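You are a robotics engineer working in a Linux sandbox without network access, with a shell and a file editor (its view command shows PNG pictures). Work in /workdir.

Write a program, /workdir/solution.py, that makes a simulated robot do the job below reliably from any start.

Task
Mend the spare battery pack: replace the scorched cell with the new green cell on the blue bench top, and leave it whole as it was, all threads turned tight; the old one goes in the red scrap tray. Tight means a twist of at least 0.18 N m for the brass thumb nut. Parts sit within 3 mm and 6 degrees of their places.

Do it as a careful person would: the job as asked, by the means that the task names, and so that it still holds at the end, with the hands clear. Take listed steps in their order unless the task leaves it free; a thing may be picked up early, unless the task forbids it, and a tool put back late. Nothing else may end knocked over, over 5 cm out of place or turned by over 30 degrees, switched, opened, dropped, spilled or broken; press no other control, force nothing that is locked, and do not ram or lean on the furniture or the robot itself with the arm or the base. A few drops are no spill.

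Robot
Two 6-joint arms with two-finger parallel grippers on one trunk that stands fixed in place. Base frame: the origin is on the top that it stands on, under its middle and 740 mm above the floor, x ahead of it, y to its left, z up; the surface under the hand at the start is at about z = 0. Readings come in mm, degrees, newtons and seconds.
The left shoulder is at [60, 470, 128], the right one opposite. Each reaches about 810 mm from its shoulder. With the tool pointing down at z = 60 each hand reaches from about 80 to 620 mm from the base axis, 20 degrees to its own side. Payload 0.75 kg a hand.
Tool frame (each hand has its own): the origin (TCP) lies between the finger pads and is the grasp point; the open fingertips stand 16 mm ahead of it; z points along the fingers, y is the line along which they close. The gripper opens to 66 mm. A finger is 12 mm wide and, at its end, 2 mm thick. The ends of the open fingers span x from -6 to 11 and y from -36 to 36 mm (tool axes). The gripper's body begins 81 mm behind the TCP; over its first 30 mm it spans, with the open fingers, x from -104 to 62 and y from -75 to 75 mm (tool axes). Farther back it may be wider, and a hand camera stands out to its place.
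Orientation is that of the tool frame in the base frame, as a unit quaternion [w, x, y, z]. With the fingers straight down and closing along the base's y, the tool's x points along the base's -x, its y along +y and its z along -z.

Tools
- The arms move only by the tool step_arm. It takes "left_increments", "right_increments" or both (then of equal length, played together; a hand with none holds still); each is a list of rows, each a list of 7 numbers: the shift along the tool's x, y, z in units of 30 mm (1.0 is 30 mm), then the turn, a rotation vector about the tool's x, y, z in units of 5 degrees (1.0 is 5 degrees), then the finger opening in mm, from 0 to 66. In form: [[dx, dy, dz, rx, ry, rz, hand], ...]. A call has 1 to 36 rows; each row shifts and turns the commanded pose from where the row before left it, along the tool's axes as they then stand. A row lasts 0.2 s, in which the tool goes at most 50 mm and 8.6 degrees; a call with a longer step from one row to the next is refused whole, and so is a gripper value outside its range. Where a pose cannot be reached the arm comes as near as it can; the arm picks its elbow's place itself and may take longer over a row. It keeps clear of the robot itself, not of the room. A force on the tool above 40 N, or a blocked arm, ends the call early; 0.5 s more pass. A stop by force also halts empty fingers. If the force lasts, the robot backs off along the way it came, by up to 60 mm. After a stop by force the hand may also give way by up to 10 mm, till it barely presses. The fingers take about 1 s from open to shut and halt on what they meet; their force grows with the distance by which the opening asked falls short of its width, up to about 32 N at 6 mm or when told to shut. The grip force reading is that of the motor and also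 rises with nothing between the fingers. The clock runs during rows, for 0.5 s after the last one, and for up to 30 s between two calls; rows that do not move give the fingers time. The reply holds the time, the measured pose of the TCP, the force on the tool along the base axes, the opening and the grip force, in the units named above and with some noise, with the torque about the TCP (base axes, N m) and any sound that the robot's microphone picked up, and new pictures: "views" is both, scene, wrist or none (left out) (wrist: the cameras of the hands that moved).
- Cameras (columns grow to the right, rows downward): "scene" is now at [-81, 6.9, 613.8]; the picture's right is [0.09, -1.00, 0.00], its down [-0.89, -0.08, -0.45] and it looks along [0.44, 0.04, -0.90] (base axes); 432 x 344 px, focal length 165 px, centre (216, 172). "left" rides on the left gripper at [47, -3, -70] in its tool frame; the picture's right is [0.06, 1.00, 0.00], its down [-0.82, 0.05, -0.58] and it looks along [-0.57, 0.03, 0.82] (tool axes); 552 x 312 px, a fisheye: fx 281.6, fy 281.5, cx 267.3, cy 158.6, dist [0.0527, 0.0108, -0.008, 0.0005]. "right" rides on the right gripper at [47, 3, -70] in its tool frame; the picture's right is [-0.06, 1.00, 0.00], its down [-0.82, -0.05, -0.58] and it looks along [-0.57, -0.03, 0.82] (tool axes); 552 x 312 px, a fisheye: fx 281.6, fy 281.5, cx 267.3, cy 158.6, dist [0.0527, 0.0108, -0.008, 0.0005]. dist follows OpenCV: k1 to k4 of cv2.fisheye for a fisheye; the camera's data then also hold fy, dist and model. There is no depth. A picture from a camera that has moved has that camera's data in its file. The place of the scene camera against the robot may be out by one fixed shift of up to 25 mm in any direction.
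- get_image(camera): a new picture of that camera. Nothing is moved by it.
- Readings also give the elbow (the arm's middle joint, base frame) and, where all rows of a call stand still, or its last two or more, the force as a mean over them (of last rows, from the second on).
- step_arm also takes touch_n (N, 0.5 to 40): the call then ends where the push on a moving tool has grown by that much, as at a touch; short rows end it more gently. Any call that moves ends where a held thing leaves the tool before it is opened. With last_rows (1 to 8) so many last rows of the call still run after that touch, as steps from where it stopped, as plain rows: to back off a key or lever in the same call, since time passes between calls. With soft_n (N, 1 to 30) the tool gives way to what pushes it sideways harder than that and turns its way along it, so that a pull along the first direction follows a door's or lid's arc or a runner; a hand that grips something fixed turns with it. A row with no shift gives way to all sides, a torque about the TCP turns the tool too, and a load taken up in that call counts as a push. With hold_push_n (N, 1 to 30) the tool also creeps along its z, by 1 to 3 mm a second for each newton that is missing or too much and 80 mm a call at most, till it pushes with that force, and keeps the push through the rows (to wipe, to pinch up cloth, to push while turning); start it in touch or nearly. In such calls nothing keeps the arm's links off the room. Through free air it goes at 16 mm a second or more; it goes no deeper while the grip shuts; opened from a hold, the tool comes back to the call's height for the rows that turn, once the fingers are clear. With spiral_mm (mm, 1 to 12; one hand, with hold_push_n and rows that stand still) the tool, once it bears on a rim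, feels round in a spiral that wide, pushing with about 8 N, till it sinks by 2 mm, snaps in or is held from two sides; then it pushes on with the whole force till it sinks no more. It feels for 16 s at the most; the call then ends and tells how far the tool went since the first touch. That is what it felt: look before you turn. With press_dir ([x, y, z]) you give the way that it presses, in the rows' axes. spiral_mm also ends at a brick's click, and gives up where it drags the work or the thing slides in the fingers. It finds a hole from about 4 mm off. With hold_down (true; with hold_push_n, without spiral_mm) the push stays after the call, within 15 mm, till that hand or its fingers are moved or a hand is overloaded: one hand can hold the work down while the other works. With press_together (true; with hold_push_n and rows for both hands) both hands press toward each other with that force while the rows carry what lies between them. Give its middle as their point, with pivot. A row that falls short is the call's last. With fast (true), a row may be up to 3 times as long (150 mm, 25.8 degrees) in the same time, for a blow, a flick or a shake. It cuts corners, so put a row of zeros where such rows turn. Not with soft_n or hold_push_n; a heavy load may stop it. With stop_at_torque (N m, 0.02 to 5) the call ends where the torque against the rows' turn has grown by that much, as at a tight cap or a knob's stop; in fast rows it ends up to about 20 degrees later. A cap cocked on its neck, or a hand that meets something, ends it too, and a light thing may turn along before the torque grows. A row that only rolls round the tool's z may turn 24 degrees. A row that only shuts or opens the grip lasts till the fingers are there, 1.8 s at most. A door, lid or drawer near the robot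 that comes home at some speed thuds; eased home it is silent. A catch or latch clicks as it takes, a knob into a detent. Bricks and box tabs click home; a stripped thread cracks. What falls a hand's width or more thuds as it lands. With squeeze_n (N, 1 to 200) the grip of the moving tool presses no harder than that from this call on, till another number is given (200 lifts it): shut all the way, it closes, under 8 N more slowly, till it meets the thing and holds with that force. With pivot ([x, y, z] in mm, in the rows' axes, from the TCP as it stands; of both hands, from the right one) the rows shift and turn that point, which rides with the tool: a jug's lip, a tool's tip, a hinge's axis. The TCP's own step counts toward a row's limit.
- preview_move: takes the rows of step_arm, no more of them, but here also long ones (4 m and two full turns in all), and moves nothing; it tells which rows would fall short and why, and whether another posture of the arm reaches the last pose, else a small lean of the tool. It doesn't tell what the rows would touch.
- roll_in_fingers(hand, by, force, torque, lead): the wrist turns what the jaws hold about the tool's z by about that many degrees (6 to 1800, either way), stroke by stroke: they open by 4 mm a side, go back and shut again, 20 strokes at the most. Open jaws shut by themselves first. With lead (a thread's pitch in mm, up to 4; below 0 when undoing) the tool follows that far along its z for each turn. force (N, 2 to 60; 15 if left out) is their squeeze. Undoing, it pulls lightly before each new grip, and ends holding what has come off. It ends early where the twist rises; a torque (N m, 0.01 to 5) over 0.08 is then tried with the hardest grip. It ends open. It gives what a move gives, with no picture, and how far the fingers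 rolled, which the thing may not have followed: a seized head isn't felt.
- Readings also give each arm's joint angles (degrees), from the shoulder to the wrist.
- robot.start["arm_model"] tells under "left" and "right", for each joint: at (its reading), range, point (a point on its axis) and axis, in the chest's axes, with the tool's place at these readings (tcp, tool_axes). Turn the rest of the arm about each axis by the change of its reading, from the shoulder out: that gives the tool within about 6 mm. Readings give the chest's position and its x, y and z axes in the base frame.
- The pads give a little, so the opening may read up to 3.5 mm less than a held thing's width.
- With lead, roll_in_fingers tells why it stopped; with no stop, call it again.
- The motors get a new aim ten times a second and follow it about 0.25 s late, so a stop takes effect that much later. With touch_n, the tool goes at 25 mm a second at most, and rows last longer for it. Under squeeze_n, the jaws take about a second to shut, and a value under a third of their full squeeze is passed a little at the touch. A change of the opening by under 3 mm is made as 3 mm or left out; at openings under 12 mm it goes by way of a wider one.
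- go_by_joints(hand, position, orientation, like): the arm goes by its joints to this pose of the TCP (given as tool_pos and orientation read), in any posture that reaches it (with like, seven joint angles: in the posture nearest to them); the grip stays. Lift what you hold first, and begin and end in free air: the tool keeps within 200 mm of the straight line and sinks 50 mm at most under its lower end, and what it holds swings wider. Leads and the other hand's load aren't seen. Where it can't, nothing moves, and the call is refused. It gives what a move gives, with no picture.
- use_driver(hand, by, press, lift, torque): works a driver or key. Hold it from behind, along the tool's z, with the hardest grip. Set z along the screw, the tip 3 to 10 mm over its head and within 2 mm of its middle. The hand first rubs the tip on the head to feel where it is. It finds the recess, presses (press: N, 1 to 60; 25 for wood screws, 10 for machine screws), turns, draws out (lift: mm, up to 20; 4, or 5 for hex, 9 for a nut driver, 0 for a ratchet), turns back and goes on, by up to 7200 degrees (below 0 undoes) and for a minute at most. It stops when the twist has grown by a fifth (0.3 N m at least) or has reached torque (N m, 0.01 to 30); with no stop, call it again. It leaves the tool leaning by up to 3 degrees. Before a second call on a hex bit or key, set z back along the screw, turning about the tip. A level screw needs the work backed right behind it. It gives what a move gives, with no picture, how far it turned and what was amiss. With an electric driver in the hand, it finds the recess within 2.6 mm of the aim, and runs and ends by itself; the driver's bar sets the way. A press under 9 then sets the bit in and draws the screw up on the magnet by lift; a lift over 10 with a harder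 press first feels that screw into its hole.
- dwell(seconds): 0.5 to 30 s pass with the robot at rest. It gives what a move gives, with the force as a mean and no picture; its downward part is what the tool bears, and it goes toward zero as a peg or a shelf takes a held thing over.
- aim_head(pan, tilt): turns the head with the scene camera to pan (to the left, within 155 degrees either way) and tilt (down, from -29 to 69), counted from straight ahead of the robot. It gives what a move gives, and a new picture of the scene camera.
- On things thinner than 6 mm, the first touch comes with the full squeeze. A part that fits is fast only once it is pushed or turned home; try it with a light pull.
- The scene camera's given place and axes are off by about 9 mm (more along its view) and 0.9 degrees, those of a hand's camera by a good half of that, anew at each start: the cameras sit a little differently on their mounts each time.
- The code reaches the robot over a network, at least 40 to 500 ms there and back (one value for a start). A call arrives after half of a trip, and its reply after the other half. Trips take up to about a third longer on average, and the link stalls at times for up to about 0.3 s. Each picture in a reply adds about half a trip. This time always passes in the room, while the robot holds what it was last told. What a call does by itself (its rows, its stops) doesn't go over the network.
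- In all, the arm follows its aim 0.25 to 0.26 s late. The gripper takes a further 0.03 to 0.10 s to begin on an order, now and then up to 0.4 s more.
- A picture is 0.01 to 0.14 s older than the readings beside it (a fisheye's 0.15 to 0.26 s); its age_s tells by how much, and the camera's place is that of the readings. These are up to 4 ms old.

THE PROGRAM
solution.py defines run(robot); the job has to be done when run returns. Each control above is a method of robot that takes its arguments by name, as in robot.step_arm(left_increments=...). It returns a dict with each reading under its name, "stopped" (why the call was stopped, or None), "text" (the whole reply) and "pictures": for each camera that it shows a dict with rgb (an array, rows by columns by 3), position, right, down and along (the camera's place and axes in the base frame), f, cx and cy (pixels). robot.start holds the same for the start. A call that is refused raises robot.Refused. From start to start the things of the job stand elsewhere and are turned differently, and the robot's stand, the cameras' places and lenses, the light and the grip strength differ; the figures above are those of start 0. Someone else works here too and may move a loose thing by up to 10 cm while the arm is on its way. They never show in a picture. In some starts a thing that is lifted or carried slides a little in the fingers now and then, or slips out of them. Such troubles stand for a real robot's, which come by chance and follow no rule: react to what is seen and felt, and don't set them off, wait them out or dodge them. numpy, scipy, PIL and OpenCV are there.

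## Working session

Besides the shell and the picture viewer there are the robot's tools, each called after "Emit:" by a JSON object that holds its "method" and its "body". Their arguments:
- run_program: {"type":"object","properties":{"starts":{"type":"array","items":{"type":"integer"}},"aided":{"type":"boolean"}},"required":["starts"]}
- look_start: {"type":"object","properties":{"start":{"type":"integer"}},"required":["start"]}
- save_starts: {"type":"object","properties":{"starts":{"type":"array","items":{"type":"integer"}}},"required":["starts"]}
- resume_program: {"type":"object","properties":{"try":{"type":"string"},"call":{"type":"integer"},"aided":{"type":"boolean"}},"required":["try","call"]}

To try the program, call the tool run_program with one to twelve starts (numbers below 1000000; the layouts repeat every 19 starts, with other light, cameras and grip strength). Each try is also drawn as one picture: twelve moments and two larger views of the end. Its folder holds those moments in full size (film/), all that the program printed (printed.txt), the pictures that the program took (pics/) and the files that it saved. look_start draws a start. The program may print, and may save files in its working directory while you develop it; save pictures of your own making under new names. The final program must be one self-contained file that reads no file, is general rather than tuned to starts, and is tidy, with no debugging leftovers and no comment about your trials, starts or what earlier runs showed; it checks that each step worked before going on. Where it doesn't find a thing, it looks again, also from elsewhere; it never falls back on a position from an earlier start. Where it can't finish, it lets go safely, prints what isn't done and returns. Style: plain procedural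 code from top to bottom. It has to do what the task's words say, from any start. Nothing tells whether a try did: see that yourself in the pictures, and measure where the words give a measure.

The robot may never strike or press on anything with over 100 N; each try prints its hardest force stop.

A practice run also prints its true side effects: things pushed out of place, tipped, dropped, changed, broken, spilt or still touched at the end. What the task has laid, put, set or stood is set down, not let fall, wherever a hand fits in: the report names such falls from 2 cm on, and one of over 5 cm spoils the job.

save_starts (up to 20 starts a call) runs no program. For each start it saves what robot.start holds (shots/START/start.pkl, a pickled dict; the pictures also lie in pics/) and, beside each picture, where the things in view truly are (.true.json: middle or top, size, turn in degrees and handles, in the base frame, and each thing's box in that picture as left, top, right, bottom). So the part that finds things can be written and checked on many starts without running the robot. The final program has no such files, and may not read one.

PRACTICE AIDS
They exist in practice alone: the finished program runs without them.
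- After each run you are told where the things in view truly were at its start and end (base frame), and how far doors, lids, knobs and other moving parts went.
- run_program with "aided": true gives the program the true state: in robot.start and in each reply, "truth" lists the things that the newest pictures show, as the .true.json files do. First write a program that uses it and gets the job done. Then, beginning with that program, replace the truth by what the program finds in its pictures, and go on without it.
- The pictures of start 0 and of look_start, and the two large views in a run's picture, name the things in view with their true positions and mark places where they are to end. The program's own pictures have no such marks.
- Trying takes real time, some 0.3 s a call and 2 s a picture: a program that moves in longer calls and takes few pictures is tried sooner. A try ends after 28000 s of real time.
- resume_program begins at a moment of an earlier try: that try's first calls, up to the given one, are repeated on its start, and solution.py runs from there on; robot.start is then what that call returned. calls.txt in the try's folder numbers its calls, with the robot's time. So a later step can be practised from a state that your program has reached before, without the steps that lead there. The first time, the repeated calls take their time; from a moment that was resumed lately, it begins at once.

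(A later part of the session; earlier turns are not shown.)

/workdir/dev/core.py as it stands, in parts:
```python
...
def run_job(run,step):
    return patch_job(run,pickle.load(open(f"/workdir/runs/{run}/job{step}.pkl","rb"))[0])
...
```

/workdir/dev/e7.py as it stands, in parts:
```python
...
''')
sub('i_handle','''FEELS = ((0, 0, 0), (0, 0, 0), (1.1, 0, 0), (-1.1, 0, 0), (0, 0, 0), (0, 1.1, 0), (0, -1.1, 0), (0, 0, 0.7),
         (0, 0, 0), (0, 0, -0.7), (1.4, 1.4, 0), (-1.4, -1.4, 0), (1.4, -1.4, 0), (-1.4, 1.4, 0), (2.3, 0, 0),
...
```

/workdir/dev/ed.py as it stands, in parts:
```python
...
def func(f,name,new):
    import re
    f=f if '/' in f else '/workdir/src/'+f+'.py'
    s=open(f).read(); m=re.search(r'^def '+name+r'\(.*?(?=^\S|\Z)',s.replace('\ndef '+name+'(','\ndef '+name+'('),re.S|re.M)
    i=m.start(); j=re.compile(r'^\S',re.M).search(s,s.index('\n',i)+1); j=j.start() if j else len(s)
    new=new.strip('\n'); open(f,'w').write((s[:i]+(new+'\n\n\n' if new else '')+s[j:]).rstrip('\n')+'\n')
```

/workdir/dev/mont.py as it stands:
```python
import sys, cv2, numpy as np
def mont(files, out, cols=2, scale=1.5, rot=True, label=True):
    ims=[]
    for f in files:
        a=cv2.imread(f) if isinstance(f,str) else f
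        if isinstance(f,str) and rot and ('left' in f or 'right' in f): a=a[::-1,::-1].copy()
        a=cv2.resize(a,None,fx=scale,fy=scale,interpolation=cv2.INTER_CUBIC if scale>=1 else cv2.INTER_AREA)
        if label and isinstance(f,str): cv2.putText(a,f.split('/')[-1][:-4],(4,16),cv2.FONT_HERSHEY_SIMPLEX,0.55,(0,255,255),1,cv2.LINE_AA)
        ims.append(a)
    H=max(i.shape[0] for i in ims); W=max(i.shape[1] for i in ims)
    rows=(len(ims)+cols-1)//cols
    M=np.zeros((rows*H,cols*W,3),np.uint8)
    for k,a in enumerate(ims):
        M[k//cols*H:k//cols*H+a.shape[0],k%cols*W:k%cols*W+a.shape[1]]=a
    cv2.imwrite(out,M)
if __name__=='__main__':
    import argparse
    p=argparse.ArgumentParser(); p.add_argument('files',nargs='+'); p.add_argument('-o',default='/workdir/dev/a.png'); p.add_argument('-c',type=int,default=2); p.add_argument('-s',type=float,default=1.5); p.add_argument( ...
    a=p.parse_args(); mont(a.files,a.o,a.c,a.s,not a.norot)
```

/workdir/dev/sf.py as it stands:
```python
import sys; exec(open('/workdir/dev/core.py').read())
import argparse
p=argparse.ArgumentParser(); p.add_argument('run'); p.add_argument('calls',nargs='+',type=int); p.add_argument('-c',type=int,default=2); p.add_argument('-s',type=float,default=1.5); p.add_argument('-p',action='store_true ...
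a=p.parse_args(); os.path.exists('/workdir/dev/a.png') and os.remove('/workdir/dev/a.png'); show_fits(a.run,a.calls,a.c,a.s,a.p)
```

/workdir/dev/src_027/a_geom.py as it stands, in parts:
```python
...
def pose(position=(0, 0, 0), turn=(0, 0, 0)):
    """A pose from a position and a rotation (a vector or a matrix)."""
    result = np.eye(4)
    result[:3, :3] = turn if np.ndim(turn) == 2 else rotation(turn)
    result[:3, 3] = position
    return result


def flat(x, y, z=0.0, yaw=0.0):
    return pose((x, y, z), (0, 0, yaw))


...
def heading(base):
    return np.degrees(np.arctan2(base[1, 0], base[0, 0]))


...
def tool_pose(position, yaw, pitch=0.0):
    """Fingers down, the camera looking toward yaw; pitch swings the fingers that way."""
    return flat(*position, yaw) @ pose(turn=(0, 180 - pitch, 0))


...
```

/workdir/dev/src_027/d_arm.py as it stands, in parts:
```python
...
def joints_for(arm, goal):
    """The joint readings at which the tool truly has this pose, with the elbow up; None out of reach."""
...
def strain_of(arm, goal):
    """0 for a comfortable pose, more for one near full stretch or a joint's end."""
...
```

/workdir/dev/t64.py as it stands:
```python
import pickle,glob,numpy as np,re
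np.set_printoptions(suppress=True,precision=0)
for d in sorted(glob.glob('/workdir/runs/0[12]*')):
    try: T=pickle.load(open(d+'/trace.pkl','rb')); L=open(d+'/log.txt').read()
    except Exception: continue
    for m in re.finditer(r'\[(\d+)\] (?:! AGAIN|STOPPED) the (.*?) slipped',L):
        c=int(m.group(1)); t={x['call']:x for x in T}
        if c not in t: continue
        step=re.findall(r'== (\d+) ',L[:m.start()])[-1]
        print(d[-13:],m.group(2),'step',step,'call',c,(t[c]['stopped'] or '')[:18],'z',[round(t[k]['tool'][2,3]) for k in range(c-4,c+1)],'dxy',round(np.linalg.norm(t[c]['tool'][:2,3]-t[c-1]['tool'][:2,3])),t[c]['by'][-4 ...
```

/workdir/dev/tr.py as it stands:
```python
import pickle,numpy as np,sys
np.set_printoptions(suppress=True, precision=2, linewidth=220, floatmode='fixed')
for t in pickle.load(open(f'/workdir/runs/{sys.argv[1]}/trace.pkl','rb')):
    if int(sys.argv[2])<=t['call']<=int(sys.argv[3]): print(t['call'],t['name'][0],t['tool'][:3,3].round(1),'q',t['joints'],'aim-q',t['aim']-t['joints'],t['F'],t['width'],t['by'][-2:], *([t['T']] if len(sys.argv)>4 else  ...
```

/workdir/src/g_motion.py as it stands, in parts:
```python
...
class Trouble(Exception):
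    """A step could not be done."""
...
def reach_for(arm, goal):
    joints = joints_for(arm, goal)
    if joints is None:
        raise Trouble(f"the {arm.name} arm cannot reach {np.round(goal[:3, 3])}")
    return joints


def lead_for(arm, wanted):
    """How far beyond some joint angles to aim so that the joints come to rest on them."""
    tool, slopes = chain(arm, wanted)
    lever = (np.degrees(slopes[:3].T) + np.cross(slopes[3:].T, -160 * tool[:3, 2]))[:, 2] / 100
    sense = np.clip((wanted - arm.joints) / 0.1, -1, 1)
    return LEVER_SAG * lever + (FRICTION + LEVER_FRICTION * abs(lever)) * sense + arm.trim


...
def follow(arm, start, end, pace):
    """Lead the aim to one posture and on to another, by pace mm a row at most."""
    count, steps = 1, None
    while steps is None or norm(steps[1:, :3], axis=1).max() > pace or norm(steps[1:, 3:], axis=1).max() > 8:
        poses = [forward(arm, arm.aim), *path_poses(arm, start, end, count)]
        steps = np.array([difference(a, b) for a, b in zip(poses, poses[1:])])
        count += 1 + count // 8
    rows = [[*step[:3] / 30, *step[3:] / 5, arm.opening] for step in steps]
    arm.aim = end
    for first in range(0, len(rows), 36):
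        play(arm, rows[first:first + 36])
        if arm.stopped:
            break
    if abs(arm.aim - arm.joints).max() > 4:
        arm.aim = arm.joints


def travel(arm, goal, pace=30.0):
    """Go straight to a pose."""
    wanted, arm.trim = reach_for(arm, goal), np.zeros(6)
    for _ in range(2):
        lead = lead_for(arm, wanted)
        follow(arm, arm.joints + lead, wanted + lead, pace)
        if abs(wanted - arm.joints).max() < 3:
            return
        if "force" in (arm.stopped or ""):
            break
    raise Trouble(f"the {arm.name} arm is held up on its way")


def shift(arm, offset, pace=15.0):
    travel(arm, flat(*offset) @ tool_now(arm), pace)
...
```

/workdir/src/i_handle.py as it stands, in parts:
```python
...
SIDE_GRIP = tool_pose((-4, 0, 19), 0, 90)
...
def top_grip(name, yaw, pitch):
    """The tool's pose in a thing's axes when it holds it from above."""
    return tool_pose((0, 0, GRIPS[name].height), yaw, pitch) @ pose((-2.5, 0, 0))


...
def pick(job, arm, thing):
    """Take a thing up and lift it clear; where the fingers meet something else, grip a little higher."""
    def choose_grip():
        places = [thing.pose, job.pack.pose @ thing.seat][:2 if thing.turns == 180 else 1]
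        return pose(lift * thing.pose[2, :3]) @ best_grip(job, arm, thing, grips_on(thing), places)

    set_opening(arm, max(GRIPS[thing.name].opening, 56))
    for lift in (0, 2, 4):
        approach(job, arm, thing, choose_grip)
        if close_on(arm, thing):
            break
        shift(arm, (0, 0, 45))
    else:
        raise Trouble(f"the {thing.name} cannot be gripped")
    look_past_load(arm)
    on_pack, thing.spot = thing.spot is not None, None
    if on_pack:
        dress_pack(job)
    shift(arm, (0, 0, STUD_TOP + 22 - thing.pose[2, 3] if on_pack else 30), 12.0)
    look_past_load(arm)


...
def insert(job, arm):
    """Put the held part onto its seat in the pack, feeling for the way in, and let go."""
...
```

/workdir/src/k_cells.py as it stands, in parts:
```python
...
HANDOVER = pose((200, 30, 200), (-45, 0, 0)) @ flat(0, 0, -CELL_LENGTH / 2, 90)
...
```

```bash
cd /workdir && awk '/== 12/,/== 13/' runs/028_start122/log.txt | cut -c1-190 | head -60
```

```text
== 12 screw on a nut call 427 t 966.4 cpu 145
  [431] l nut [178.8 639.9  -0.7] 0.2 d [-0.79 -0.47  0.17 -0.02  0.09 -0.  ] 0.95/1.00/61 0.95/1.00/61 0.00/1.00/0
  [432] l settle 0 [ 0.33 -0.65  0.44  0.13 -0.33  0.  ] F [-1.3, 0.2, 2.4]
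  [433] l nut [179.4 640.3  -0.7] 0.2 d [ 0.38  0.08 -0.42 -0.07  0.15 -0.  ] 0.93/1.00/59 0.93/1.00/59 0.00/1.00/0
  [435] l settle glide [ 0.13 -0.29 -0.13 -0.05 -0.04 -0.17] F [0.1, 0.4, 2.3]
  [435] l settle 0 [ 0.13 -0.29 -0.13 -0.05 -0.04 -0.17] F [0.1, 0.4, 2.3]
  [437] l hold nut w 25.0 [-0.08 -0.17  0.47 -0.03  0.12 -0.01] 0.95/1.00/60
  [439] l hold nut w 25.0 [-0.14 -0.08  0.09  0.02 -0.12 -0.  ] 0.96/1.00/62
  [443] l hold nut w 25.0 [-0.11 -0.07  0.19 -0.12  0.   -0.  ] 0.94/1.00/61
  [443] l pack [152.1 165.    0. ] -53.8 d [ 0.34 -0.25  0.   -0.    0.   -0.24] 0.95/0.88/215t 0.94/0.88/216 0.94/0.88/216 e [ 1.66  0.31 -0.09 -3.67  0.68  0.91]
  [445] l hold nut w 25.0 [-0.03  0.06  0.1  -0.02 -0.03  0.  ] 0.94/1.00/60
  [445] l pack [152.  165.2   0. ] -53.8 d [-0.19  0.2  -0.    0.    0.   -0.02] 0.96/0.82/243t 0.97/0.82/246 0.97/0.82/246 e [ 1.65  0.28 -0.05 -3.67  0.71  0.91]
  [447] l hold nut w 25.0 [-0.07 -0.03  0.03 -0.02 -0.07 -0.  ] 0.94/1.00/59
  [448] l settle 1 [-0.22  0.48 -0.06  0.04  0.05  0.05] F [0.2, -0.2, 1.2]
  [449] l settle glide [ 0.09 -0.5   0.39  0.08 -0.01 -0.17] F [-0.1, 1.0, 8.2]
  [450] l hold nut w 25.0 [-0.07  0.03  0.07  0.01 -0.15  0.  ] 0.95/1.00/60
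  [450] lag [ 0.13 -0.52 -0.68]
  [453] l pack [152.2 165.3   0. ] -53.7 d [ 0.29  0.15 -0.    0.01  0.    0.08] 0.95/0.95/342t 0.95/0.95/346 0.95/0.95/345 e [ 1.64  0.18  0.02 -3.64  0.61  0.95]
  [453] l nut [ 97.9 239.6 122.5] -53.7 d [ 0.    0.06  0.51 -0.07 -0.04  0.  ] 0.86/1.00/49
  [453] sits nut [-0.    0.05  0.57]
  [456] l pack [152.1 165.1   0. ] -53.7 d [-0.17 -0.2   0.   -0.    0.01  0.05] 0.93/0.96/187t 0.92/0.96/183 0.92/0.96/183 e [ 1.67  0.19  0.02 -3.67  0.6   0.96]
  [457] l settle 0 [ 0.7   0.69 -0.21 -0.28 -0.26 -0.2 ] F [0.1, -0.3, 2.1]
  [458] l pack [152.1 165.2   0. ] -53.7 d [-0.02  0.05  0.    0.    0.01  0.01] 0.93/0.95/192t 0.93/0.96/192 0.93/0.96/192 e [ 1.66  0.2   0.01 -3.69  0.6   0.95]
  [460] l settle glide [-0.2   0.29 -0.31 -0.2  -0.07 -0.17] F [0.5, -0.2, 2.1]
  [460] l settle 0 [-0.2   0.29 -0.31 -0.2  -0.07 -0.17] F [0.5, -0.2, 2.1]
  [483] STOP left stopped in row 3 (left hand): the torque grew by the amount asked; the commanded pose is now the measured one [-0.2, -2.9, -1.0]
  [487] l pack [152.  165.5   0. ] -53.9 d [-0.03  0.37  0.   -0.    0.   -0.2 ] 0.89/0.92/283t 0.88/0.92/283 0.89/0.92/283 e [ 1.66  0.2  -0.   -3.7   0.61  0.95]
  [487] l nut [ 97.5 239.7 115.1] -53.9 d [-0.4  -0.17 -0.91  0.05 -0.02 -0.  ] 0.74/1.00/40 0.74/1.00/40
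  [489] l pack [152.1 165.5   0. ] -53.9 d [ 0.09 -0.06  0.    0.   -0.   -0.02] 0.94/0.91/360t 0.94/0.91/362 0.94/0.91/360 e [ 1.66  0.19 -0.01 -3.7   0.58  0.96]
  [489] l nut [ 98.  239.7 116. ] -53.9 d [ 0.05 -0.15 -0.01 -0.08 -0.    0.  ] 0.85/1.00/52 0.85/1.00/52
  [489] nut height 116.0 1.0705341808987936
  [493] l pack [152.  165.1   0. ] -53.9 d [-0.14 -0.4   0.    0.   -0.   -0.05] 0.94/0.90/327t 0.95/0.90/328 0.95/0.90/327 e [ 1.66  0.19  0.01 -3.7   0.57  0.96]
  [495] ! AGAIN the left arm is held up on its way
  [499] l pack [152.  165.3   0. ] -53.9 d [ 0.04  0.21 -0.    0.   -0.   -0.01] 0.87/0.95/175t 0.88/0.95/179 0.87/0.95/177 e [ 1.66  0.18  0.02 -3.7   0.58  0.95]
  [501] l settle 1 [ 0.11  0.89 -0.15  0.03  0.09  0.1 ] F [0.4, -0.6, 2.0]
  [502] l pack [152.  165.5   0. ] -53.9 d [-0.04  0.18  0.01  0.01  0.    0.03] 0.91/0.96/184t 0.90/0.96/183 0.90/0.96/182 e [ 1.66  0.2   0.01 -3.69  0.59  0.94]
  [504] l settle glide [-0.22 -0.2   0.65  0.1  -0.05 -0.17] F [0.0, 0.5, 1.5]
  [504] l settle 0 [-0.22 -0.2   0.65  0.1  -0.05 -0.17] F [0.0, 0.5, 1.5]
  [506] STOP left stopped in row 2 (left hand): the torque grew by the amount asked; the commanded pose is now the measured one [-0.2, 1.8, -0.6]
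  [510] l pack [152.  165.4   0. ] -53.9 d [ 0.06 -0.1   0.   -0.   -0.    0.06] 0.87/0.94/230t 0.87/0.94/231 0.87/0.94/230 e [ 1.67  0.2  -0.   -3.71  0.6   0.94]
  [510] l nut [ 97.4 239.5 115.1] -53.9 d [-0.41 -0.19 -0.93  0.05 -0.07 -0.  ] 0.75/1.00/41 0.75/1.00/41
  [512] l pack [152.2 165.2   0. ] -53.9 d [ 0.15 -0.19  0.   -0.   -0.   -0.06] 0.93/0.91/357t 0.93/0.91/361 0.93/0.91/360 e [ 1.67  0.21 -0.04 -3.7   0.56  0.94]
  [512] l nut [ 98.1 239.5 115.9] -53.9 d [ 0.05 -0.04 -0.1   0.03  0.05 -0.  ] 0.89/1.00/56 0.89/1.00/56
  [512] nut height 116.0 1.120094876279665
  [515] l pack [152.  164.8   0. ] -54.0 d [-0.22 -0.38  0.    0.   -0.   -0.07] 0.91/0.91/313t 0.91/0.91/313 0.91/0.91/312 e [ 1.66  0.21 -0.02 -3.7   0.57  0.94]
  [517] l settle 1 [-0.17 -0.35 -0.25 -0.11  0.    0.03] F [-0.2, -0.3, 1.3]
  [518] l pack [151.9 165.1   0. ] -54.0 d [-0.03  0.26  0.01  0.01 -0.   -0.01] 0.94/0.92/300t 0.94/0.92/301 0.94/0.92/301 e [ 1.67  0.21 -0.04 -3.7   0.58  0.93]
  [520] l settle glide [ 0.19  0.44  0.29 -0.15 -0.02 -0.26] F [0.0, -0.4, 2.7]
  [520] l settle 0 [ 0.19  0.44  0.29 -0.15 -0.02 -0.26] F [0.0, -0.4, 2.7]
  [522] twist -0.28 60.812574869826996 24.8
  [523] twist -0.31 58.08539946978821 24.8
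  [524] twist -0.28 55.10501855029645 25.0
  [525] twist -0.24 51.77752682359473 25.0
== 13 screw on a nut call 527 t 1237.0 cpu 182
```

```bash
cd /workdir && python3 dev/sf.py 028_start142 214 220 222 226 232 240 -c 2 -s 1.5 -p; python3 dev/tr.py 028_start122 490 497 | cut -c1-220; python3 dev/tr.py 028_start142 213 219 | cut -c1-220; python3 dev/t64.py 2>&1 | tail -40
```

```text
490 l [ 88.50 237.80 169.80] q [ 81.30 -23.06 123.99   3.79  77.95  89.90] aim-q [ 0.36  0.06  0.44  0.15 -0.49 -2.49] [-0.4, -0.4, 1.1] 55.8 ['set_opening', 'play']
491 l [ 98.00 238.30 208.90] q [ 78.96 -24.13 117.32   3.83  85.31  65.09] aim-q [-0.13 -0.67 -0.06  0.01 -0.18 -3.26] [0.2, -0.7, -2.2] 55.8 ['follow', 'play']
492 l [ 98.50 238.90 208.00] q [ 78.84 -24.01 117.40   3.81  85.42  64.78] aim-q [ 0.07  0.07  0.84 -0.02 -0.82 -2.95] [-0.3, 0.1, 1.7] 55.8 ['follow', 'play']
493 l [ 98.50 238.80 207.50] q [ 78.84 -24.01 117.48   3.81  85.32  64.78] aim-q [ 0.07  0.07  0.76 -0.02 -0.71 -2.95] [0.4, 0.5, 1.5] 55.8 ['look', 'play']
494 l [ 97.60 238.40 163.10] q [ 79.12 -22.85 125.14   3.76  76.28  65.15] aim-q [-0.04  0.40  0.63  0.06 -0.69 -3.35] [0.7, 0.7, 2.4] 55.8 ['follow', 'play']
495 l [ 98.50 238.60 162.10] q [ 78.88 -22.63 125.17   3.78  76.29  65.00] aim-q [-0.02  0.18  0.60  0.10 -0.69 -3.20] [-0.5, -0.5, 2.3] 55.8 ['follow', 'play']
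496 l [ 98.30 237.00 176.50] q [ 78.95 -23.42 122.99   3.82  78.52  68.10] aim-q [-0.07 -0.53 -0.22  0.01 -0.15 -3.10] [0.8, -0.5, -2.0] 55.8 ['follow', 'play']
497 l [ 99.20 237.20 175.30] q [ 78.81 -23.21 123.05   3.72  78.49  67.71] aim-q [-0.01  0.12  0.69  0.07 -0.64 -2.77] [-0.2, -0.8, 2.5] 55.8 ['follow', 'play']
213 l [118.00 147.60 174.70] q [ 78.77  -5.11 105.95   1.69  81.71  -5.71] aim-q [ 0.02 -1.43 -0.77  0.01  0.18 -0.08] [0.1, -1.2, -2.7] 22.9 ['follow', 'play']
214 l [117.60 147.50 175.30] q [ 78.82  -5.12 105.85   1.71  81.82  -5.69] aim-q [-0.02 -1.42 -0.67 -0.02  0.07 -0.10] [-0.7, -1.8, -3.8] 22.9 ['look', 'play']
215 l [118.00 147.10 180.70] q [ 78.79  -5.15 104.84   1.68  82.99  -5.62] aim-q [ 0.03 -1.41 -0.64  0.06 -0.03 -0.07] [0.9, -2.2, -2.6] 22.9 ['follow', 'play']
216 l [-49.60 196.60 179.00] q [110.95 -11.97 112.36   1.47  81.30  20.62] aim-q [0.00 0.00 0.00 0.00 0.00 0.00] [-1.2, -1.9, 0.2] 0.0 ['follow', 'play']
217 l [-49.60 196.60 178.90] q [110.95 -11.99 112.40   1.47  81.25  20.50] aim-q [-0.00  0.03 -0.04 -0.00  0.05  0.12] [0.3, 0.2, 0.2] 66.0 ['set_opening', 'play']
218 l [-50.30 195.70 241.60] q [111.01 -13.35 101.70   1.50  92.36  20.82] aim-q [-0.05 -0.77 -0.39 -0.01  0.26 -0.35] [0.0, -1.0, -2.0] 66.0 ['follow', 'play']
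219 l [-38.40 226.90 274.70] q [111.39 -12.84  95.24   1.15 108.03  -0.34] aim-q [ 0.08  0.12 -0.16 -0.04  0.46 -0.47] [1.4, 4.3, -3.1] 66.0 ['follow', 'play']
s/022_start23 nut step 1 call 90 stopped in row 6 ( z [167, 168, 174, 175, 51] dxy 5 ['move_over', 'travel', 'follow', 'play']  dt 1.9
s/022_start25 old cell step 7 call 286 stopped (left hand z [204, 94, 93, 86, 87] dxy 2 ['park', 'set_down', 'glide', 'hop']  dt 0.7
s/022_start34 nut step 2 call 150 stopped in row 6 ( z [166, 167, 174, 174, 50] dxy 3 ['move_over', 'travel', 'follow', 'play']  dt 2.1
s/022_start37 nut step 2 call 166 stopped in row 1 ( z [142, 141, 141, 165, 166] dxy 0 ['pick', 'look_past_load', 'look', 'play']  dt 0.8
s/026_start24 hood step 3 call 183 stopped in row 7 ( z [126, 110, 109, 109, 167] dxy 1 ['shift', 'travel', 'follow', 'play']  dt 2.0
s/026_start27 new cell step 8 call 346  z [206, 197, 177, 158, 145] dxy 5 ['insert', 'lower_in', 'glide', 'hop']  dt 0.9
/027_start125 nut step 12 call 459 stopped in row 4 ( z [33, 21, 20, 20, 50] dxy 0 ['shift', 'travel', 'follow', 'play']  dt 2.1
/027_start130 hood step 3 call 168 stopped in row 8 ( z [124, 109, 108, 108, 185] dxy 0 ['shift', 'travel', 'follow', 'play']  dt 2.6
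/027_start130 hood step 11 call 413 stopped in row 6 ( z [94, 94, 123, 123, 200] dxy 1 ['shift', 'travel', 'follow', 'play'] thud dt 2.1
s/027_start21 nut step 2 call 147 stopped in row 4 ( z [153, 142, 142, 142, 169] dxy 1 ['shift', 'travel', 'follow', 'play']  dt 1.7
/028_start128 nut step 2 call 144 stopped in row 4 ( z [152, 141, 140, 140, 166] dxy 1 ['shift', 'travel', 'follow', 'play']  dt 1.6
/028_start128 nut step 2 call 173  z [152, 142, 141, 141, 168] dxy 1 ['shift', 'travel', 'follow', 'play']  dt 1.5
/028_start128 board step 10 call 432 stopped in row 4 ( z [39, 29, 29, 29, 59] dxy 1 ['shift', 'travel', 'follow', 'play']  dt 2.1
/028_start132 spacer step 9 call 366 stopped in row 6 ( z [17, 17, 47, 47, 118] dxy 1 ['shift', 'travel', 'follow', 'play']  dt 2.7
/028_start142 board step 4 call 216 stopped in row 7 ( z [111, 175, 175, 181, 179] dxy 175 ['move_over', 'travel', 'follow', 'play'] thud dt 2.7
/028_start145 board step 4 call 284 stopped in row 11  z [174, 174, 180, 178, 69] dxy 2 ['move_over', 'travel', 'follow', 'play'] thud dt 2.9
```

View /workdir/dev/a.png

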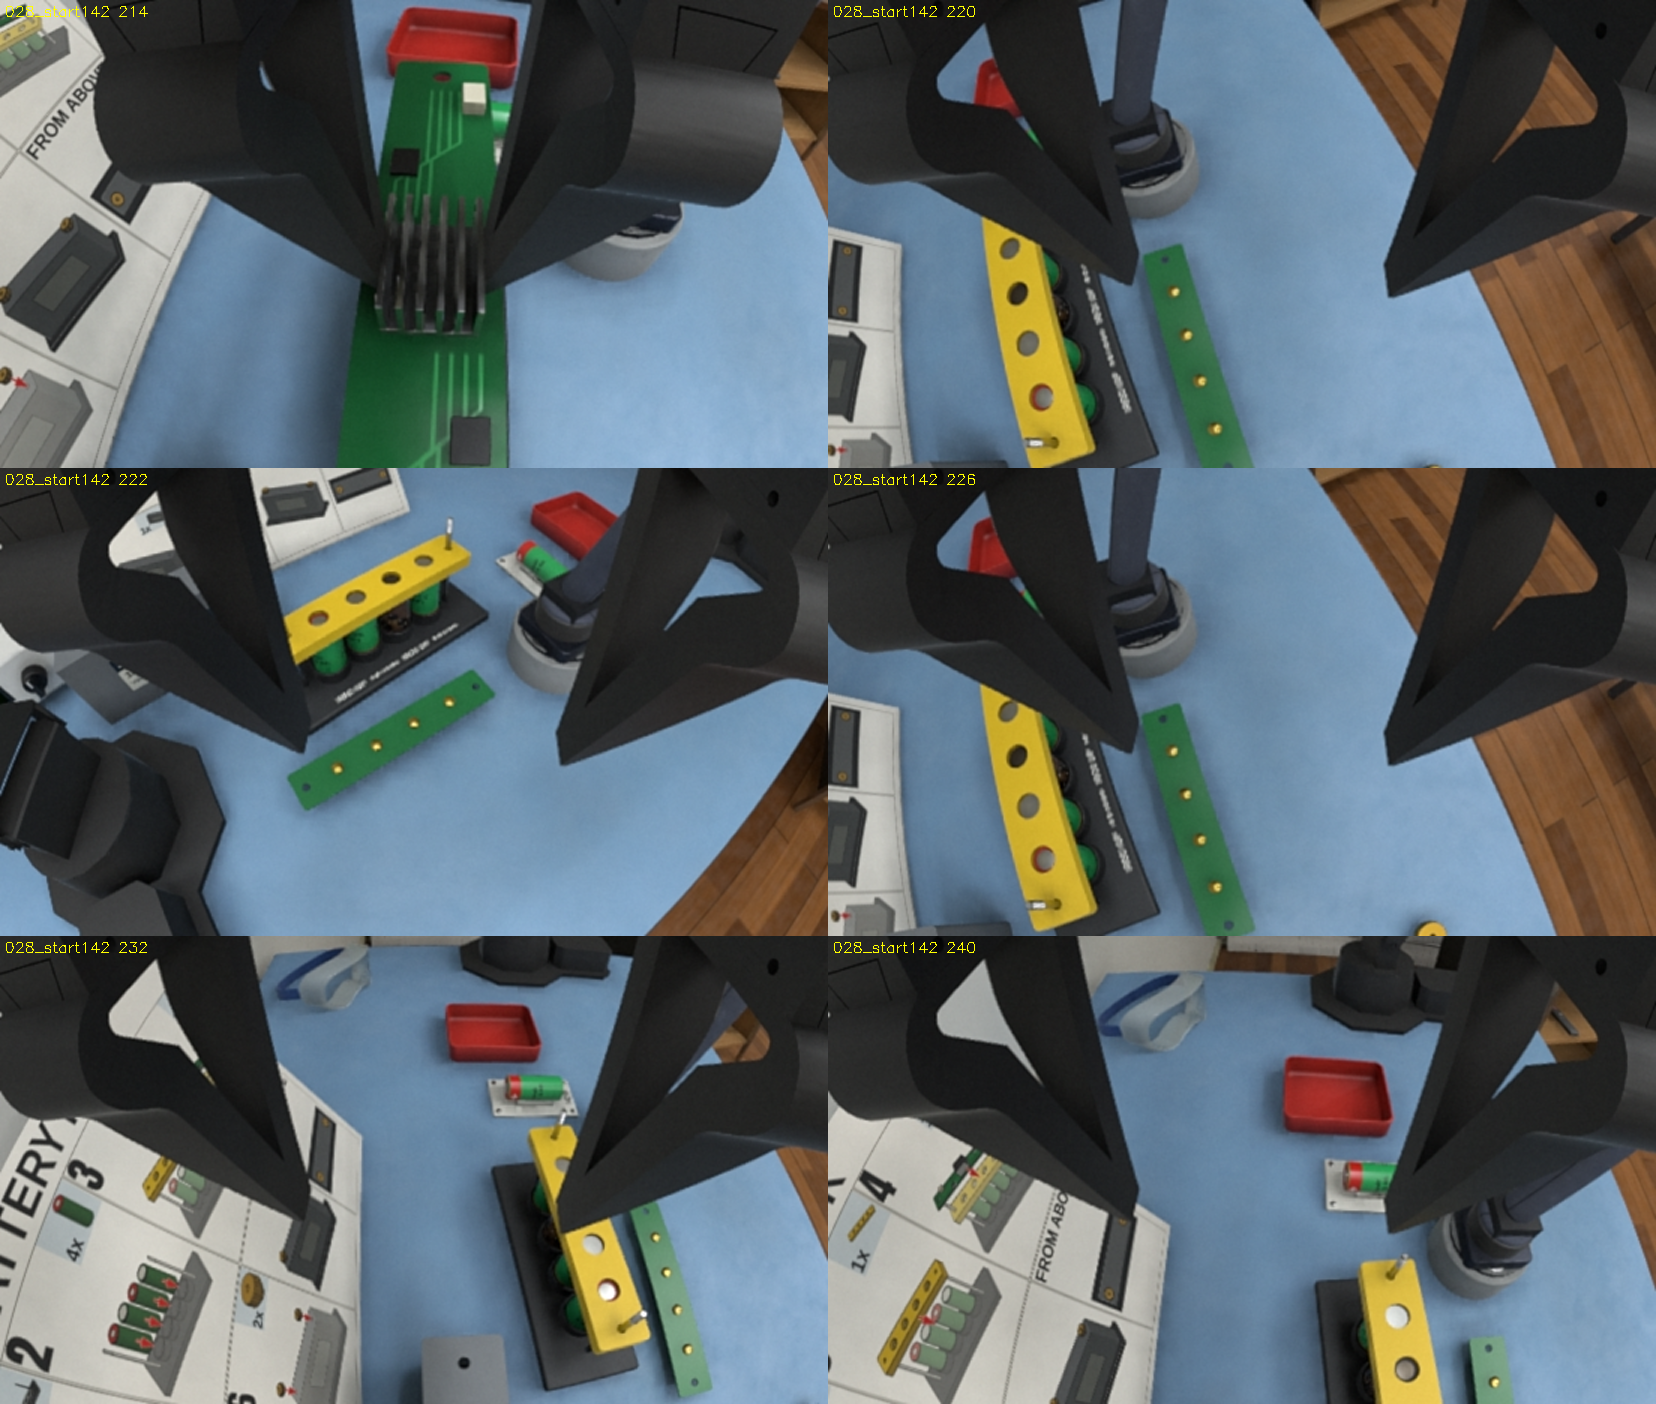

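```bash
cd /workdir && for s in 121 130; do echo "--- $s"; awk '/== 12/,/== 13/' runs/028_start$s/log.txt | grep -v " hold \| pack \|settle" | cut -c1-150; done; for s in 119 132; do echo "--- $s"; awk '/== 1 /,/== 2/' runs/028_start$s/log.txt | grep -v " hold \|settle" | cut -c1-150; done
```

```text
--- 121
== 12 screw on a nut call 417 t 850.2 cpu 157
  [421] l nut [-39.6 220.2  -0.2] 14.9 d [-39.28 -50.32  -1.31   0.1   -0.18   0.  ] 0.89/1.00/55 0.74/1.00/41 0.74/1.00/41
  [425] l nut [-39.6 221.2   0.3] 14.9 d [-0.02  0.72  0.74 -0.14  0.06 -0.  ] 0.74/1.00/41 0.74/1.00/41 0.16/1.00/0
  [427] l nut [-39.6 221.2   0.2] 14.9 d [ 0.11  0.22 -0.31  0.04 -0.01 -0.  ] 0.88/1.00/54 0.88/1.00/54 0.13/0.80/0
  [443] lag [-0.56 -0.04 -0.6 ]
  [446] l nut [147.4 108.5 122.5] 47.6 d [-0.07  0.17  0.64 -0.04  0.02 -0.  ] 0.76/1.00/39
  [446] sits nut [-0.09  0.19  0.72]
  [473] STOP left stopped in row 9 (left hand): the torque grew by the amount asked; the commanded pose is now the measured one [-0.3, -1.4, 0.1]
  [477] l nut [145.3 109.7 115.9] 47.0 d [-0.35 -0.01 -0.83  0.07 -0.09 -0.  ] 0.80/1.00/43 0.80/1.00/43
  [479] l nut [144.5 109.7 117.1] 46.9 d [-0.29 -0.01  0.34 -0.17 -0.01 -0.02] 0.91/1.00/56 0.91/1.00/56
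  [479] nut height 116.7 0.9947636825353102
  [489] twist -0.01 59.10407652364864 24.1
  [490] twist -0.02 56.19820183325883 24.1
  [491] twist -0.02 53.40968888470839 24.1
  [492] twist -0.04 50.2849878163001 24.1
  [493] twist 0.01 47.302188541603975 24.1
  [494] twist -0.02 44.48205640550182 24.1
  [495] twist -0.04 41.31010731699302 24.1
  [496] twist 0.0 38.408869387976864 24.1
  [497] twist -0.01 35.19312539748745 24.1
  [498] twist -0.05 32.22532101836429 24.1
  [499] twist -0.03 29.2021607568188 24.1
  [500] twist -0.0 26.235696867335744 24.1
  [501] twist -0.0 23.28584847746232 24.1
  [502] twist -0.0 20.190276445014536 24.1
  [503] twist -0.02 17.288504861170942 24.1
  [504] twist -0.03 14.397106504726695 24.1
  [505] twist -0.05 11.209490365916718 24.1
  [506] twist -0.03 8.501041411778717 24.1
  [507] twist -0.04 5.228412035414146 24.1
  [508] twist -0.05 2.3795582043278833 24.1
  [519] STOP left stopped in row 8 (left hand): the torque grew by the amount asked; the commanded pose is now the measured one [0.4, 0.1, 1.4]
  [523] l nut [144.7 109.8 115.9] 46.7 d [-0.28 -0.01 -0.72  0.13 -0.09 -0.  ] 0.80/1.00/43 0.80/1.00/43
  [525] l nut [144.2 109.9 117.2] 46.7 d [-0.43  0.07  0.56 -0.19  0.06 -0.01] 0.91/1.00/56 0.91/1.00/56
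  [525] nut height 116.5 0.9854243371517062
  [535] twist -0.23 60.61797066373302 24.1
  [536] twist -0.31 58.10644366517824 24.1
  [537] twist -0.32 55.094905934062666 24.1
  [538] twist -0.38 52.717262072685486 24.1
== 13 screw on a nut call 540 t 1107.2 cpu 199
--- 130
== 12 screw on a nut call 424 t 908.7 cpu 181
  [429] l nut [239.6 590.1   0. ] 75.2 d [ 0.2  -0.73  3.04  0.27 -0.47 -0.  ] 0.82/1.00/46 0.82/1.00/46 0.00/1.00/0
  [431] l nut [239.2 589.2   0.6] 75.2 d [-0.62 -0.81  0.49 -0.04 -0.08  0.  ] 0.85/1.00/48 0.85/1.00/48 0.00/1.00/0
  [448] lag [-0.21 -0.33  0.08]
  [451] l nut [186.6 189.  122.2] -81.2 d [-0.03  0.02  0.09 -0.01  0.09  0.  ] 0.73/1.00/37
  [451] sits nut [-0.02  0.02  0.09]
  [479] STOP left stopped in row 12 (left hand): the torque grew by the amount asked; the commanded pose is now the measured one [0.1, -0.2, -0.3]
  [483] l nut [185.7 190.1 115.6] -81.1 d [-0.33 -0.39 -1.35  0.11  0.02  0.01] 0.80/1.00/43 0.80/1.00/43
  [485] l nut [185.5 190.1 117.1] -81.0 d [-0.07 -0.1   0.09 -0.04  0.2   0.01] 0.83/1.00/48 0.83/1.00/48
  [485] nut height 116.7 1.0282206650092949
  [495] twist -0.0 58.67865976712148 24.3
  [496] twist -0.05 56.20488616221666 24.3
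  [497] twist -0.02 52.98803266161626 24.4
  [498] twist -0.04 49.89649391460611 24.4
  [499] twist 0.0 46.89042887655133 24.4
  [500] twist -0.02 44.22979420061091 24.4
  [501] twist -0.03 41.219024051912236 24.3
  [502] twist -0.03 37.99381240589161 24.3
  [503] twist -0.04 35.497798389953445 24.3
  [504] twist -0.08 32.21601265787492 24.3
  [505] twist -0.07 29.30935082345591 24.3
  [506] twist -0.03 25.892967985040528 24.3
  [507] twist -0.02 23.308500816040247 24.3
  [508] twist -0.05 20.210837745859763 24.3
  [509] twist -0.01 17.306542942061583 24.3
  [510] twist -0.05 14.48358117265728 24.3
  [511] twist -0.01 11.034622376384254 24.3
  [512] twist -0.04 8.0409378965695 24.3
  [513] twist -0.05 5.094812717806839 24.3
  [514] twist -0.03 2.286694665394156 24.3
  [525] STOP left stopped in row 3 (left hand): the torque grew by the amount asked; the commanded pose is now the measured one [1.8, -0.9, -3.1]
  [529] l nut [185.7 189.9 115.6] -81.1 d [-0.26 -0.35 -1.19  0.05  0.09  0.01] 0.86/1.00/49 0.86/1.00/49
  [531] l nut [186.  190.1 116.7] -81.1 d [ 0.05 -0.01 -0.14 -0.02  0.11  0.01] 0.81/1.00/47 0.81/1.00/47
  [531] nut height 116.4 1.0372630336853927
  [541] twist -0.26 60.714768103901804 24.9
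  [542] twist -0.24 57.930677013233954 24.9
  [543] twist -0.22 54.79465163671995 24.8
  [544] twist -0.15 50.88616578517382 24.8
  [545] twist -0.12 47.889695869072646 24.5
  [546] twist -0.05 44.417707258514156 24.2
  [547] twist -0.24 42.503053357596684 24.2
  [548] twist -0.3 40.089872580331374 24.2
  [549] twist -0.35 37.406254590127226 24.2
== 13 screw on a nut call 551 t 1187.1 cpu 218
--- 119
== 1 take off a nut call 38 t 108.1 cpu 39
  [42] l pack [179.9 105.4   0. ] 61.8 d [ 0.56 -0.17 -0.07  0.06 -0.1   0.14] 0.77/0.91/96 0.79/0.91/99 0.77/0.91/96 e [ 1.65  0.3   0.19 -2.72 -2.35
  [45] l pack [179.8 105.3   0. ] 61.7 d [-0.01 -0.11  0.01  0.    0.01 -0.09] 0.85/0.91/90t 0.85/0.91/90 0.85/0.91/90 e [ 1.62  0.31  0.21 -2.7  -2.3
  [89] l pack [178.8 106.1   0. ] 61.3 d [-1.07  0.86  0.   -0.    0.   -0.41] 0.90/0.90/90t 0.91/0.91/92 0.90/0.90/91 e [ 1.62  0.31  0.21 -2.7  -2.3
  [89] l nut [134.7  25.6 122.4] 61.3 d [ 0.08  0.17  0.32 -0.02 -0.03  0.  ] 0.86/1.00/50 0.86/1.00/50
  [91] l pack [179.  105.6   0. ] 61.2 d [ 0.21 -0.55  0.03  0.03  0.05 -0.03] 0.91/0.82/400t 0.93/0.81/411 0.93/0.81/410 e [ 1.64  0.31  0.23 -2.77 -
  [91] l nut [134.9  24.6 122.5] 61.3 d [ 0.01 -0.24  0.45 -0.07 -0.01  0.  ] 0.85/1.00/48 0.85/1.00/48
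  [91] nut height 122.0 0.9765787875793049
  [94] l pack [179.  105.9   0. ] 61.4 d [ 0.    0.26 -0.01 -0.01  0.    0.19] 0.84/0.94/102t 0.84/0.94/103 0.84/0.94/103 e [ 1.64  0.31  0.24 -2.79 -
  [96] l pack [178.9 105.9   0. ] 61.5 d [-0.05  0.03 -0.   -0.01  0.01  0.02] 0.86/0.97/113t 0.86/0.97/112 0.85/0.97/109 e [ 1.63  0.31  0.25 -2.8  -
  [102] spot nut [460. 330.] 119.99999999999999 63.676308140183835 0
  [113] l nut [459.7 330.8  -1.5] 120.1 d [-0.39 -0.04  0.07 -0.09  0.31 -0.  ] 0.88/1.00/53 0.88/1.00/53 0.00/1.00/0
== 2 take off a nut call 113 t 274.7 cpu 58
--- 132
== 1 take off a nut call 38 t 115.8 cpu 38
  [42] l pack [161.4 131.3  -0. ] 59.5 d [-0.08 -0.2  -0.04  0.01  0.05  0.03] 0.84/0.93/113 0.84/0.93/112 0.84/0.93/111 e [ 0.03 -0.1  -0.39  1.24 -1
  [44] l pack [161.4 131.4  -0. ] 59.5 d [ 0.02  0.07 -0.    0.02 -0.   -0.03] 0.80/0.93/105t 0.81/0.93/106 0.80/0.93/105 e [ 0.03 -0.11 -0.43  1.24 -
  [91] l pack [160.9 131.7  -0. ] 59.1 d [-0.48  0.31 -0.01 -0.01 -0.01 -0.35] 0.86/0.91/117t 0.86/0.91/118 0.85/0.91/118 e [ 0.03 -0.12 -0.43  1.25 -
  [91] l nut [113.4  52.4 121.3] 59.1 d [-0.09 -0.28 -0.58  0.14  0.05  0.01] 0.82/1.00/47 0.82/1.00/47
  [93] l pack [160.9 131.5  -0. ] 59.2 d [-0.05 -0.21  0.01 -0.   -0.03  0.06] 0.92/0.72/364t 0.92/0.72/364 0.92/0.72/364 e [-0.01 -0.09 -0.44  1.32 -
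  [93] l nut [113.4  53.  120.9] 59.2 d [-0.04  0.6  -0.91 -0.06 -0.08 -0.01] 0.80/1.00/42 0.80/1.00/42
  [93] nut height 122.0 1.0674652603364583
  [96] l pack [160.5 131.7  -0. ] 59.1 d [-0.39  0.2  -0.   -0.   -0.   -0.04] 0.83/0.95/136t 0.84/0.95/138 0.82/0.95/135 e [-0.01 -0.09 -0.43  1.31 -
  [99] l pack [160.8 131.7  -0. ] 59.1 d [ 0.29  0.06  0.    0.01 -0.02  0.  ] 0.87/0.93/157t 0.88/0.93/161 0.88/0.93/160 e [ 0.04 -0.09 -0.46  1.3  -
  [105] spot nut [300. 110.] 105.00000000000001 64.42224177403007 4
  [116] l nut [300.3 110.5   0.4] 104.9 d [-0.15 -0.38 -0.13 -0.04  0.11 -0.  ] 0.87/1.00/51 0.87/1.00/51 0.00/1.00/0
== 2 take off a nut call 116 t 300.7 cpu 56
```

```bash
cd /workdir && cp -r src dev/src_028 && python3 - <<'E'
import sys; sys.path.insert(0,'/workdir/dev'); from ed import *
sub('g_motion','''            break
    if abs(arm.aim - arm.joints).max() > 4:
        arm.aim = arm.joints
''','''            break
''')
func('g_motion','travel','''
def travel(arm, goal, pace=30.0):
    """Go straight to a pose, and gently with a load."""
    wanted, arm.trim = reach_for(arm, goal), np.zeros(6)
    for _ in range(2):
        lead = lead_for(arm, wanted)
        follow(arm, arm.joints + lead, wanted + lead, pace if arm.load is None else min(pace, 12.0))
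        if abs(wanted - arm.joints).max() < 3:
            return
        arm.aim = arm.joints
        if "force" in (arm.stopped or ""):
            break
    raise Trouble(f"the {arm.name} arm is held up on its way")
''')
sub('i_handle','if on_pack else 30), 12.0)','if on_pack else 30))')
E
cat > dev/t73.py <<'E'
import sys; exec(open('/workdir/dev/core.py').read())
job=run_job('028_start145',8); L,R=job.left,job.right
print(L.limits.T, R.limits.T, L.errors[:6], R.errors[:6])
g=flat(0, 0, 0, 90 - heading(job.cell_grip)) @ job.cell_grip
print('cell L',joints_for(L,HANDOVER@g),(HANDOVER@g)[:3].round(2)); print('cell R',joints_for(R,HANDOVER@SIDE_GRIP),(HANDOVER@SIDE_GRIP)[:3].round(2))
for yaw0 in (0,-15,-30,15,30):
  for tilt in (45,35):
   for cam in (90,-90):
    M=flat(200,60,250,yaw0)@pose(turn=(-tilt,0,0))@tool_pose((0,0,0),cam)
    P=M@inv(top_grip('board',0,0)); out=[]
    for x,yaw in ((88,180),(-88,0)):
        for spin in (0,90,180,270):
            G=P@tool_pose((x,0,6),yaw,90)@flat(0,0,0,spin)
            if G[2,2]<0:
                j=joints_for(R,G); out.append((spin,None if j is None else j[3:].round().astype(int).tolist(),round(strain_of(R,G))))
    j=joints_for(L,M); print(yaw0,tilt,cam,'L',None if j is None else j.round(),round(strain_of(L,M)),out)
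E
python3 dev/t73.py
```

```text
[[-175. -104.    2. -175. -105. -175.]
 [ 175.   70.  178.  175.  126.  175.]] [[-175. -104.    2. -175. -105. -175.]
 [ 175.   70.  178.  175.  126.  175.]] [ 1.17  0.3   0.13 -4.1   1.48 -0.56] [-1.   -0.15 -0.07  4.73 -0.37 -1.39]
cell L [ 61.65  -7.69 110.87  35.07  37.5   45.55] [[ -1.     0.     0.   202.5 ]
 [  0.     0.71  -0.71  51.21]
 [ -0.    -0.71  -0.71 221.21]]
cell R [ 68.9    5.12 102.3   24.12  33.79 -39.37] [[  0.    -1.     0.   200.  ]
 [ -0.71   0.     0.71  15.86]
 [ -0.71  -0.    -0.71 191.51]]
0 45 90 L [ 61. -10. 108.  32.  42. 139.] 0 [(0, [17, 52, -30], 0), (90, [17, 52, 60], 0), (180, [17, 52, 150], 0), (270, [17, 52, -120], 0)]
0 45 -90 L [ 61. -10. 108.  32.  42. -41.] 0 [(0, [17, 51, -30], 0), (90, [17, 51, 60], 0), (180, [17, 51, 150], 0), (270, [17, 51, -120], 0)]
0 35 90 L [ 63.  -6. 100.  22.  54. 149.] 0 [(0, [32, 38, -45], 0), (90, [32, 38, 45], 0), (180, [32, 38, 135], 0), (270, [32, 38, -135], 0)]
0 35 -90 L [ 63.  -6. 100.  21.  54. -31.] 0 [(0, [32, 37, -45], 0), (90, [32, 37, 45], 0), (180, [32, 37, 134], 0), (270, [32, 37, -135], 0)]
-15 45 90 L [ 56.  -6. 104.  44.  54. 117.] 0 [(0, [-5, 47, 2], 0), (90, [-5, 47, 92], 0), (180, [-5, 47, -178], 112), (270, [-5, 47, -88], 0)]
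-15 45 -90 L [ 56.  -6. 104.  44.  54. -62.] 0 [(0, [-5, 46, 2], 0), (90, [-5, 46, 92], 0), (180, [-5, 46, -178], 112), (270, [-5, 46, -88], 0)]
-15 35 90 L [ 59.  -3.  96.  31.  61. 129.] 0 [(0, [-5, 29, 2], 0), (90, [-5, 29, 92], 0), (180, [-5, 29, -178], 109), (270, [-6, 29, -88], 0)]
-15 35 -90 L [ 59.  -3.  96.  31.  62. -51.] 0 [(0, [-5, 28, 2], 0), (90, [-5, 28, 92], 0), (180, [-5, 28, -178], 109), (270, [-6, 28, -88], 0)]
-30 45 90 L [ 53.  -0.  97.  48.  67. 103.] 0 [(0, [-27, 52, 34], 0), (90, [-27, 52, 124], 0), (180, [-27, 52, -146], 0), (270, [-27, 52, -56], 0)]
-30 45 -90 L [ 53.  -0.  97.  48.  67. -77.] 0 [(0, [-27, 52, 34], 0), (90, [-27, 52, 124], 0), (180, [-27, 52, -146], 0), (270, [-27, 52, -56], 0)]
-30 35 90 L [ 56.   1.  91.  36.  71. 112.] 0 [(0, [-42, 38, 49], 0), (90, [-42, 38, 139], 0), (180, [-42, 38, -131], 0), (270, [-42, 38, -41], 0)]
-30 35 -90 L [ 56.   1.  91.  36.  71. -68.] 0 [(0, [-42, 38, 49], 0), (90, [-42, 38, 139], 0), (180, [-42, 38, -131], 0), (270, [-42, 38, -41], 0)]
15 45 90 L [ 68. -12. 110.  11.  36. 171.] 42 [(0, [30, 64, -53], 0), (90, [30, 64, 37], 0), (180, [30, 64, 127], 0), (270, [30, 64, -143], 0)]
15 45 -90 L [ 68. -12. 110.  11.  36.  -9.] 0 [(0, [30, 63, -53], 0), (90, [30, 63, 37], 0), (180, [30, 63, 127], 0), (270, [30, 63, -143], 0)]
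15 35 90 L [ 69.  -8. 101.   8.  50. 174.] 68 [(0, [46, 55, -68], 0), (90, [46, 55, 22], 0), (180, [46, 55, 112], 0), (270, [46, 55, -158], 0)]
15 35 -90 L [ 69.  -8. 101.   8.  50.  -6.] 0 [(0, [46, 55, -68], 0), (90, [46, 55, 22], 0), (180, [46, 54, 112], 0), (270, [46, 54, -158], 0)]
30 45 90 L [  75.  -12.  109.  -14.   38. -153.] 0 [(0, [37, 79, -67], 0), (90, [37, 79, 23], 0), (180, [37, 79, 113], 0), (270, [37, 79, -157], 0)]
30 45 -90 L [ 75. -12. 109. -14.  38.  27.] 0 [(0, [37, 78, -67], 0), (90, [37, 78, 23], 0), (180, [37, 78, 113], 0), (270, [37, 78, -157], 0)]
30 35 90 L [  74.   -7.  101.   -7.   51. -160.] 0 [(0, [49, 73, -79], 0), (90, [49, 73, 11], 0), (180, [49, 73, 101], 0), (270, [49, 73, -169], 21)]
30 35 -90 L [ 74.  -7. 101.  -7.  51.  20.] 0 [(0, [49, 72, -79], 0), (90, [49, 72, 11], 0), (180, [49, 72, 101], 0), (270, [49, 72, -169], 21)]
```

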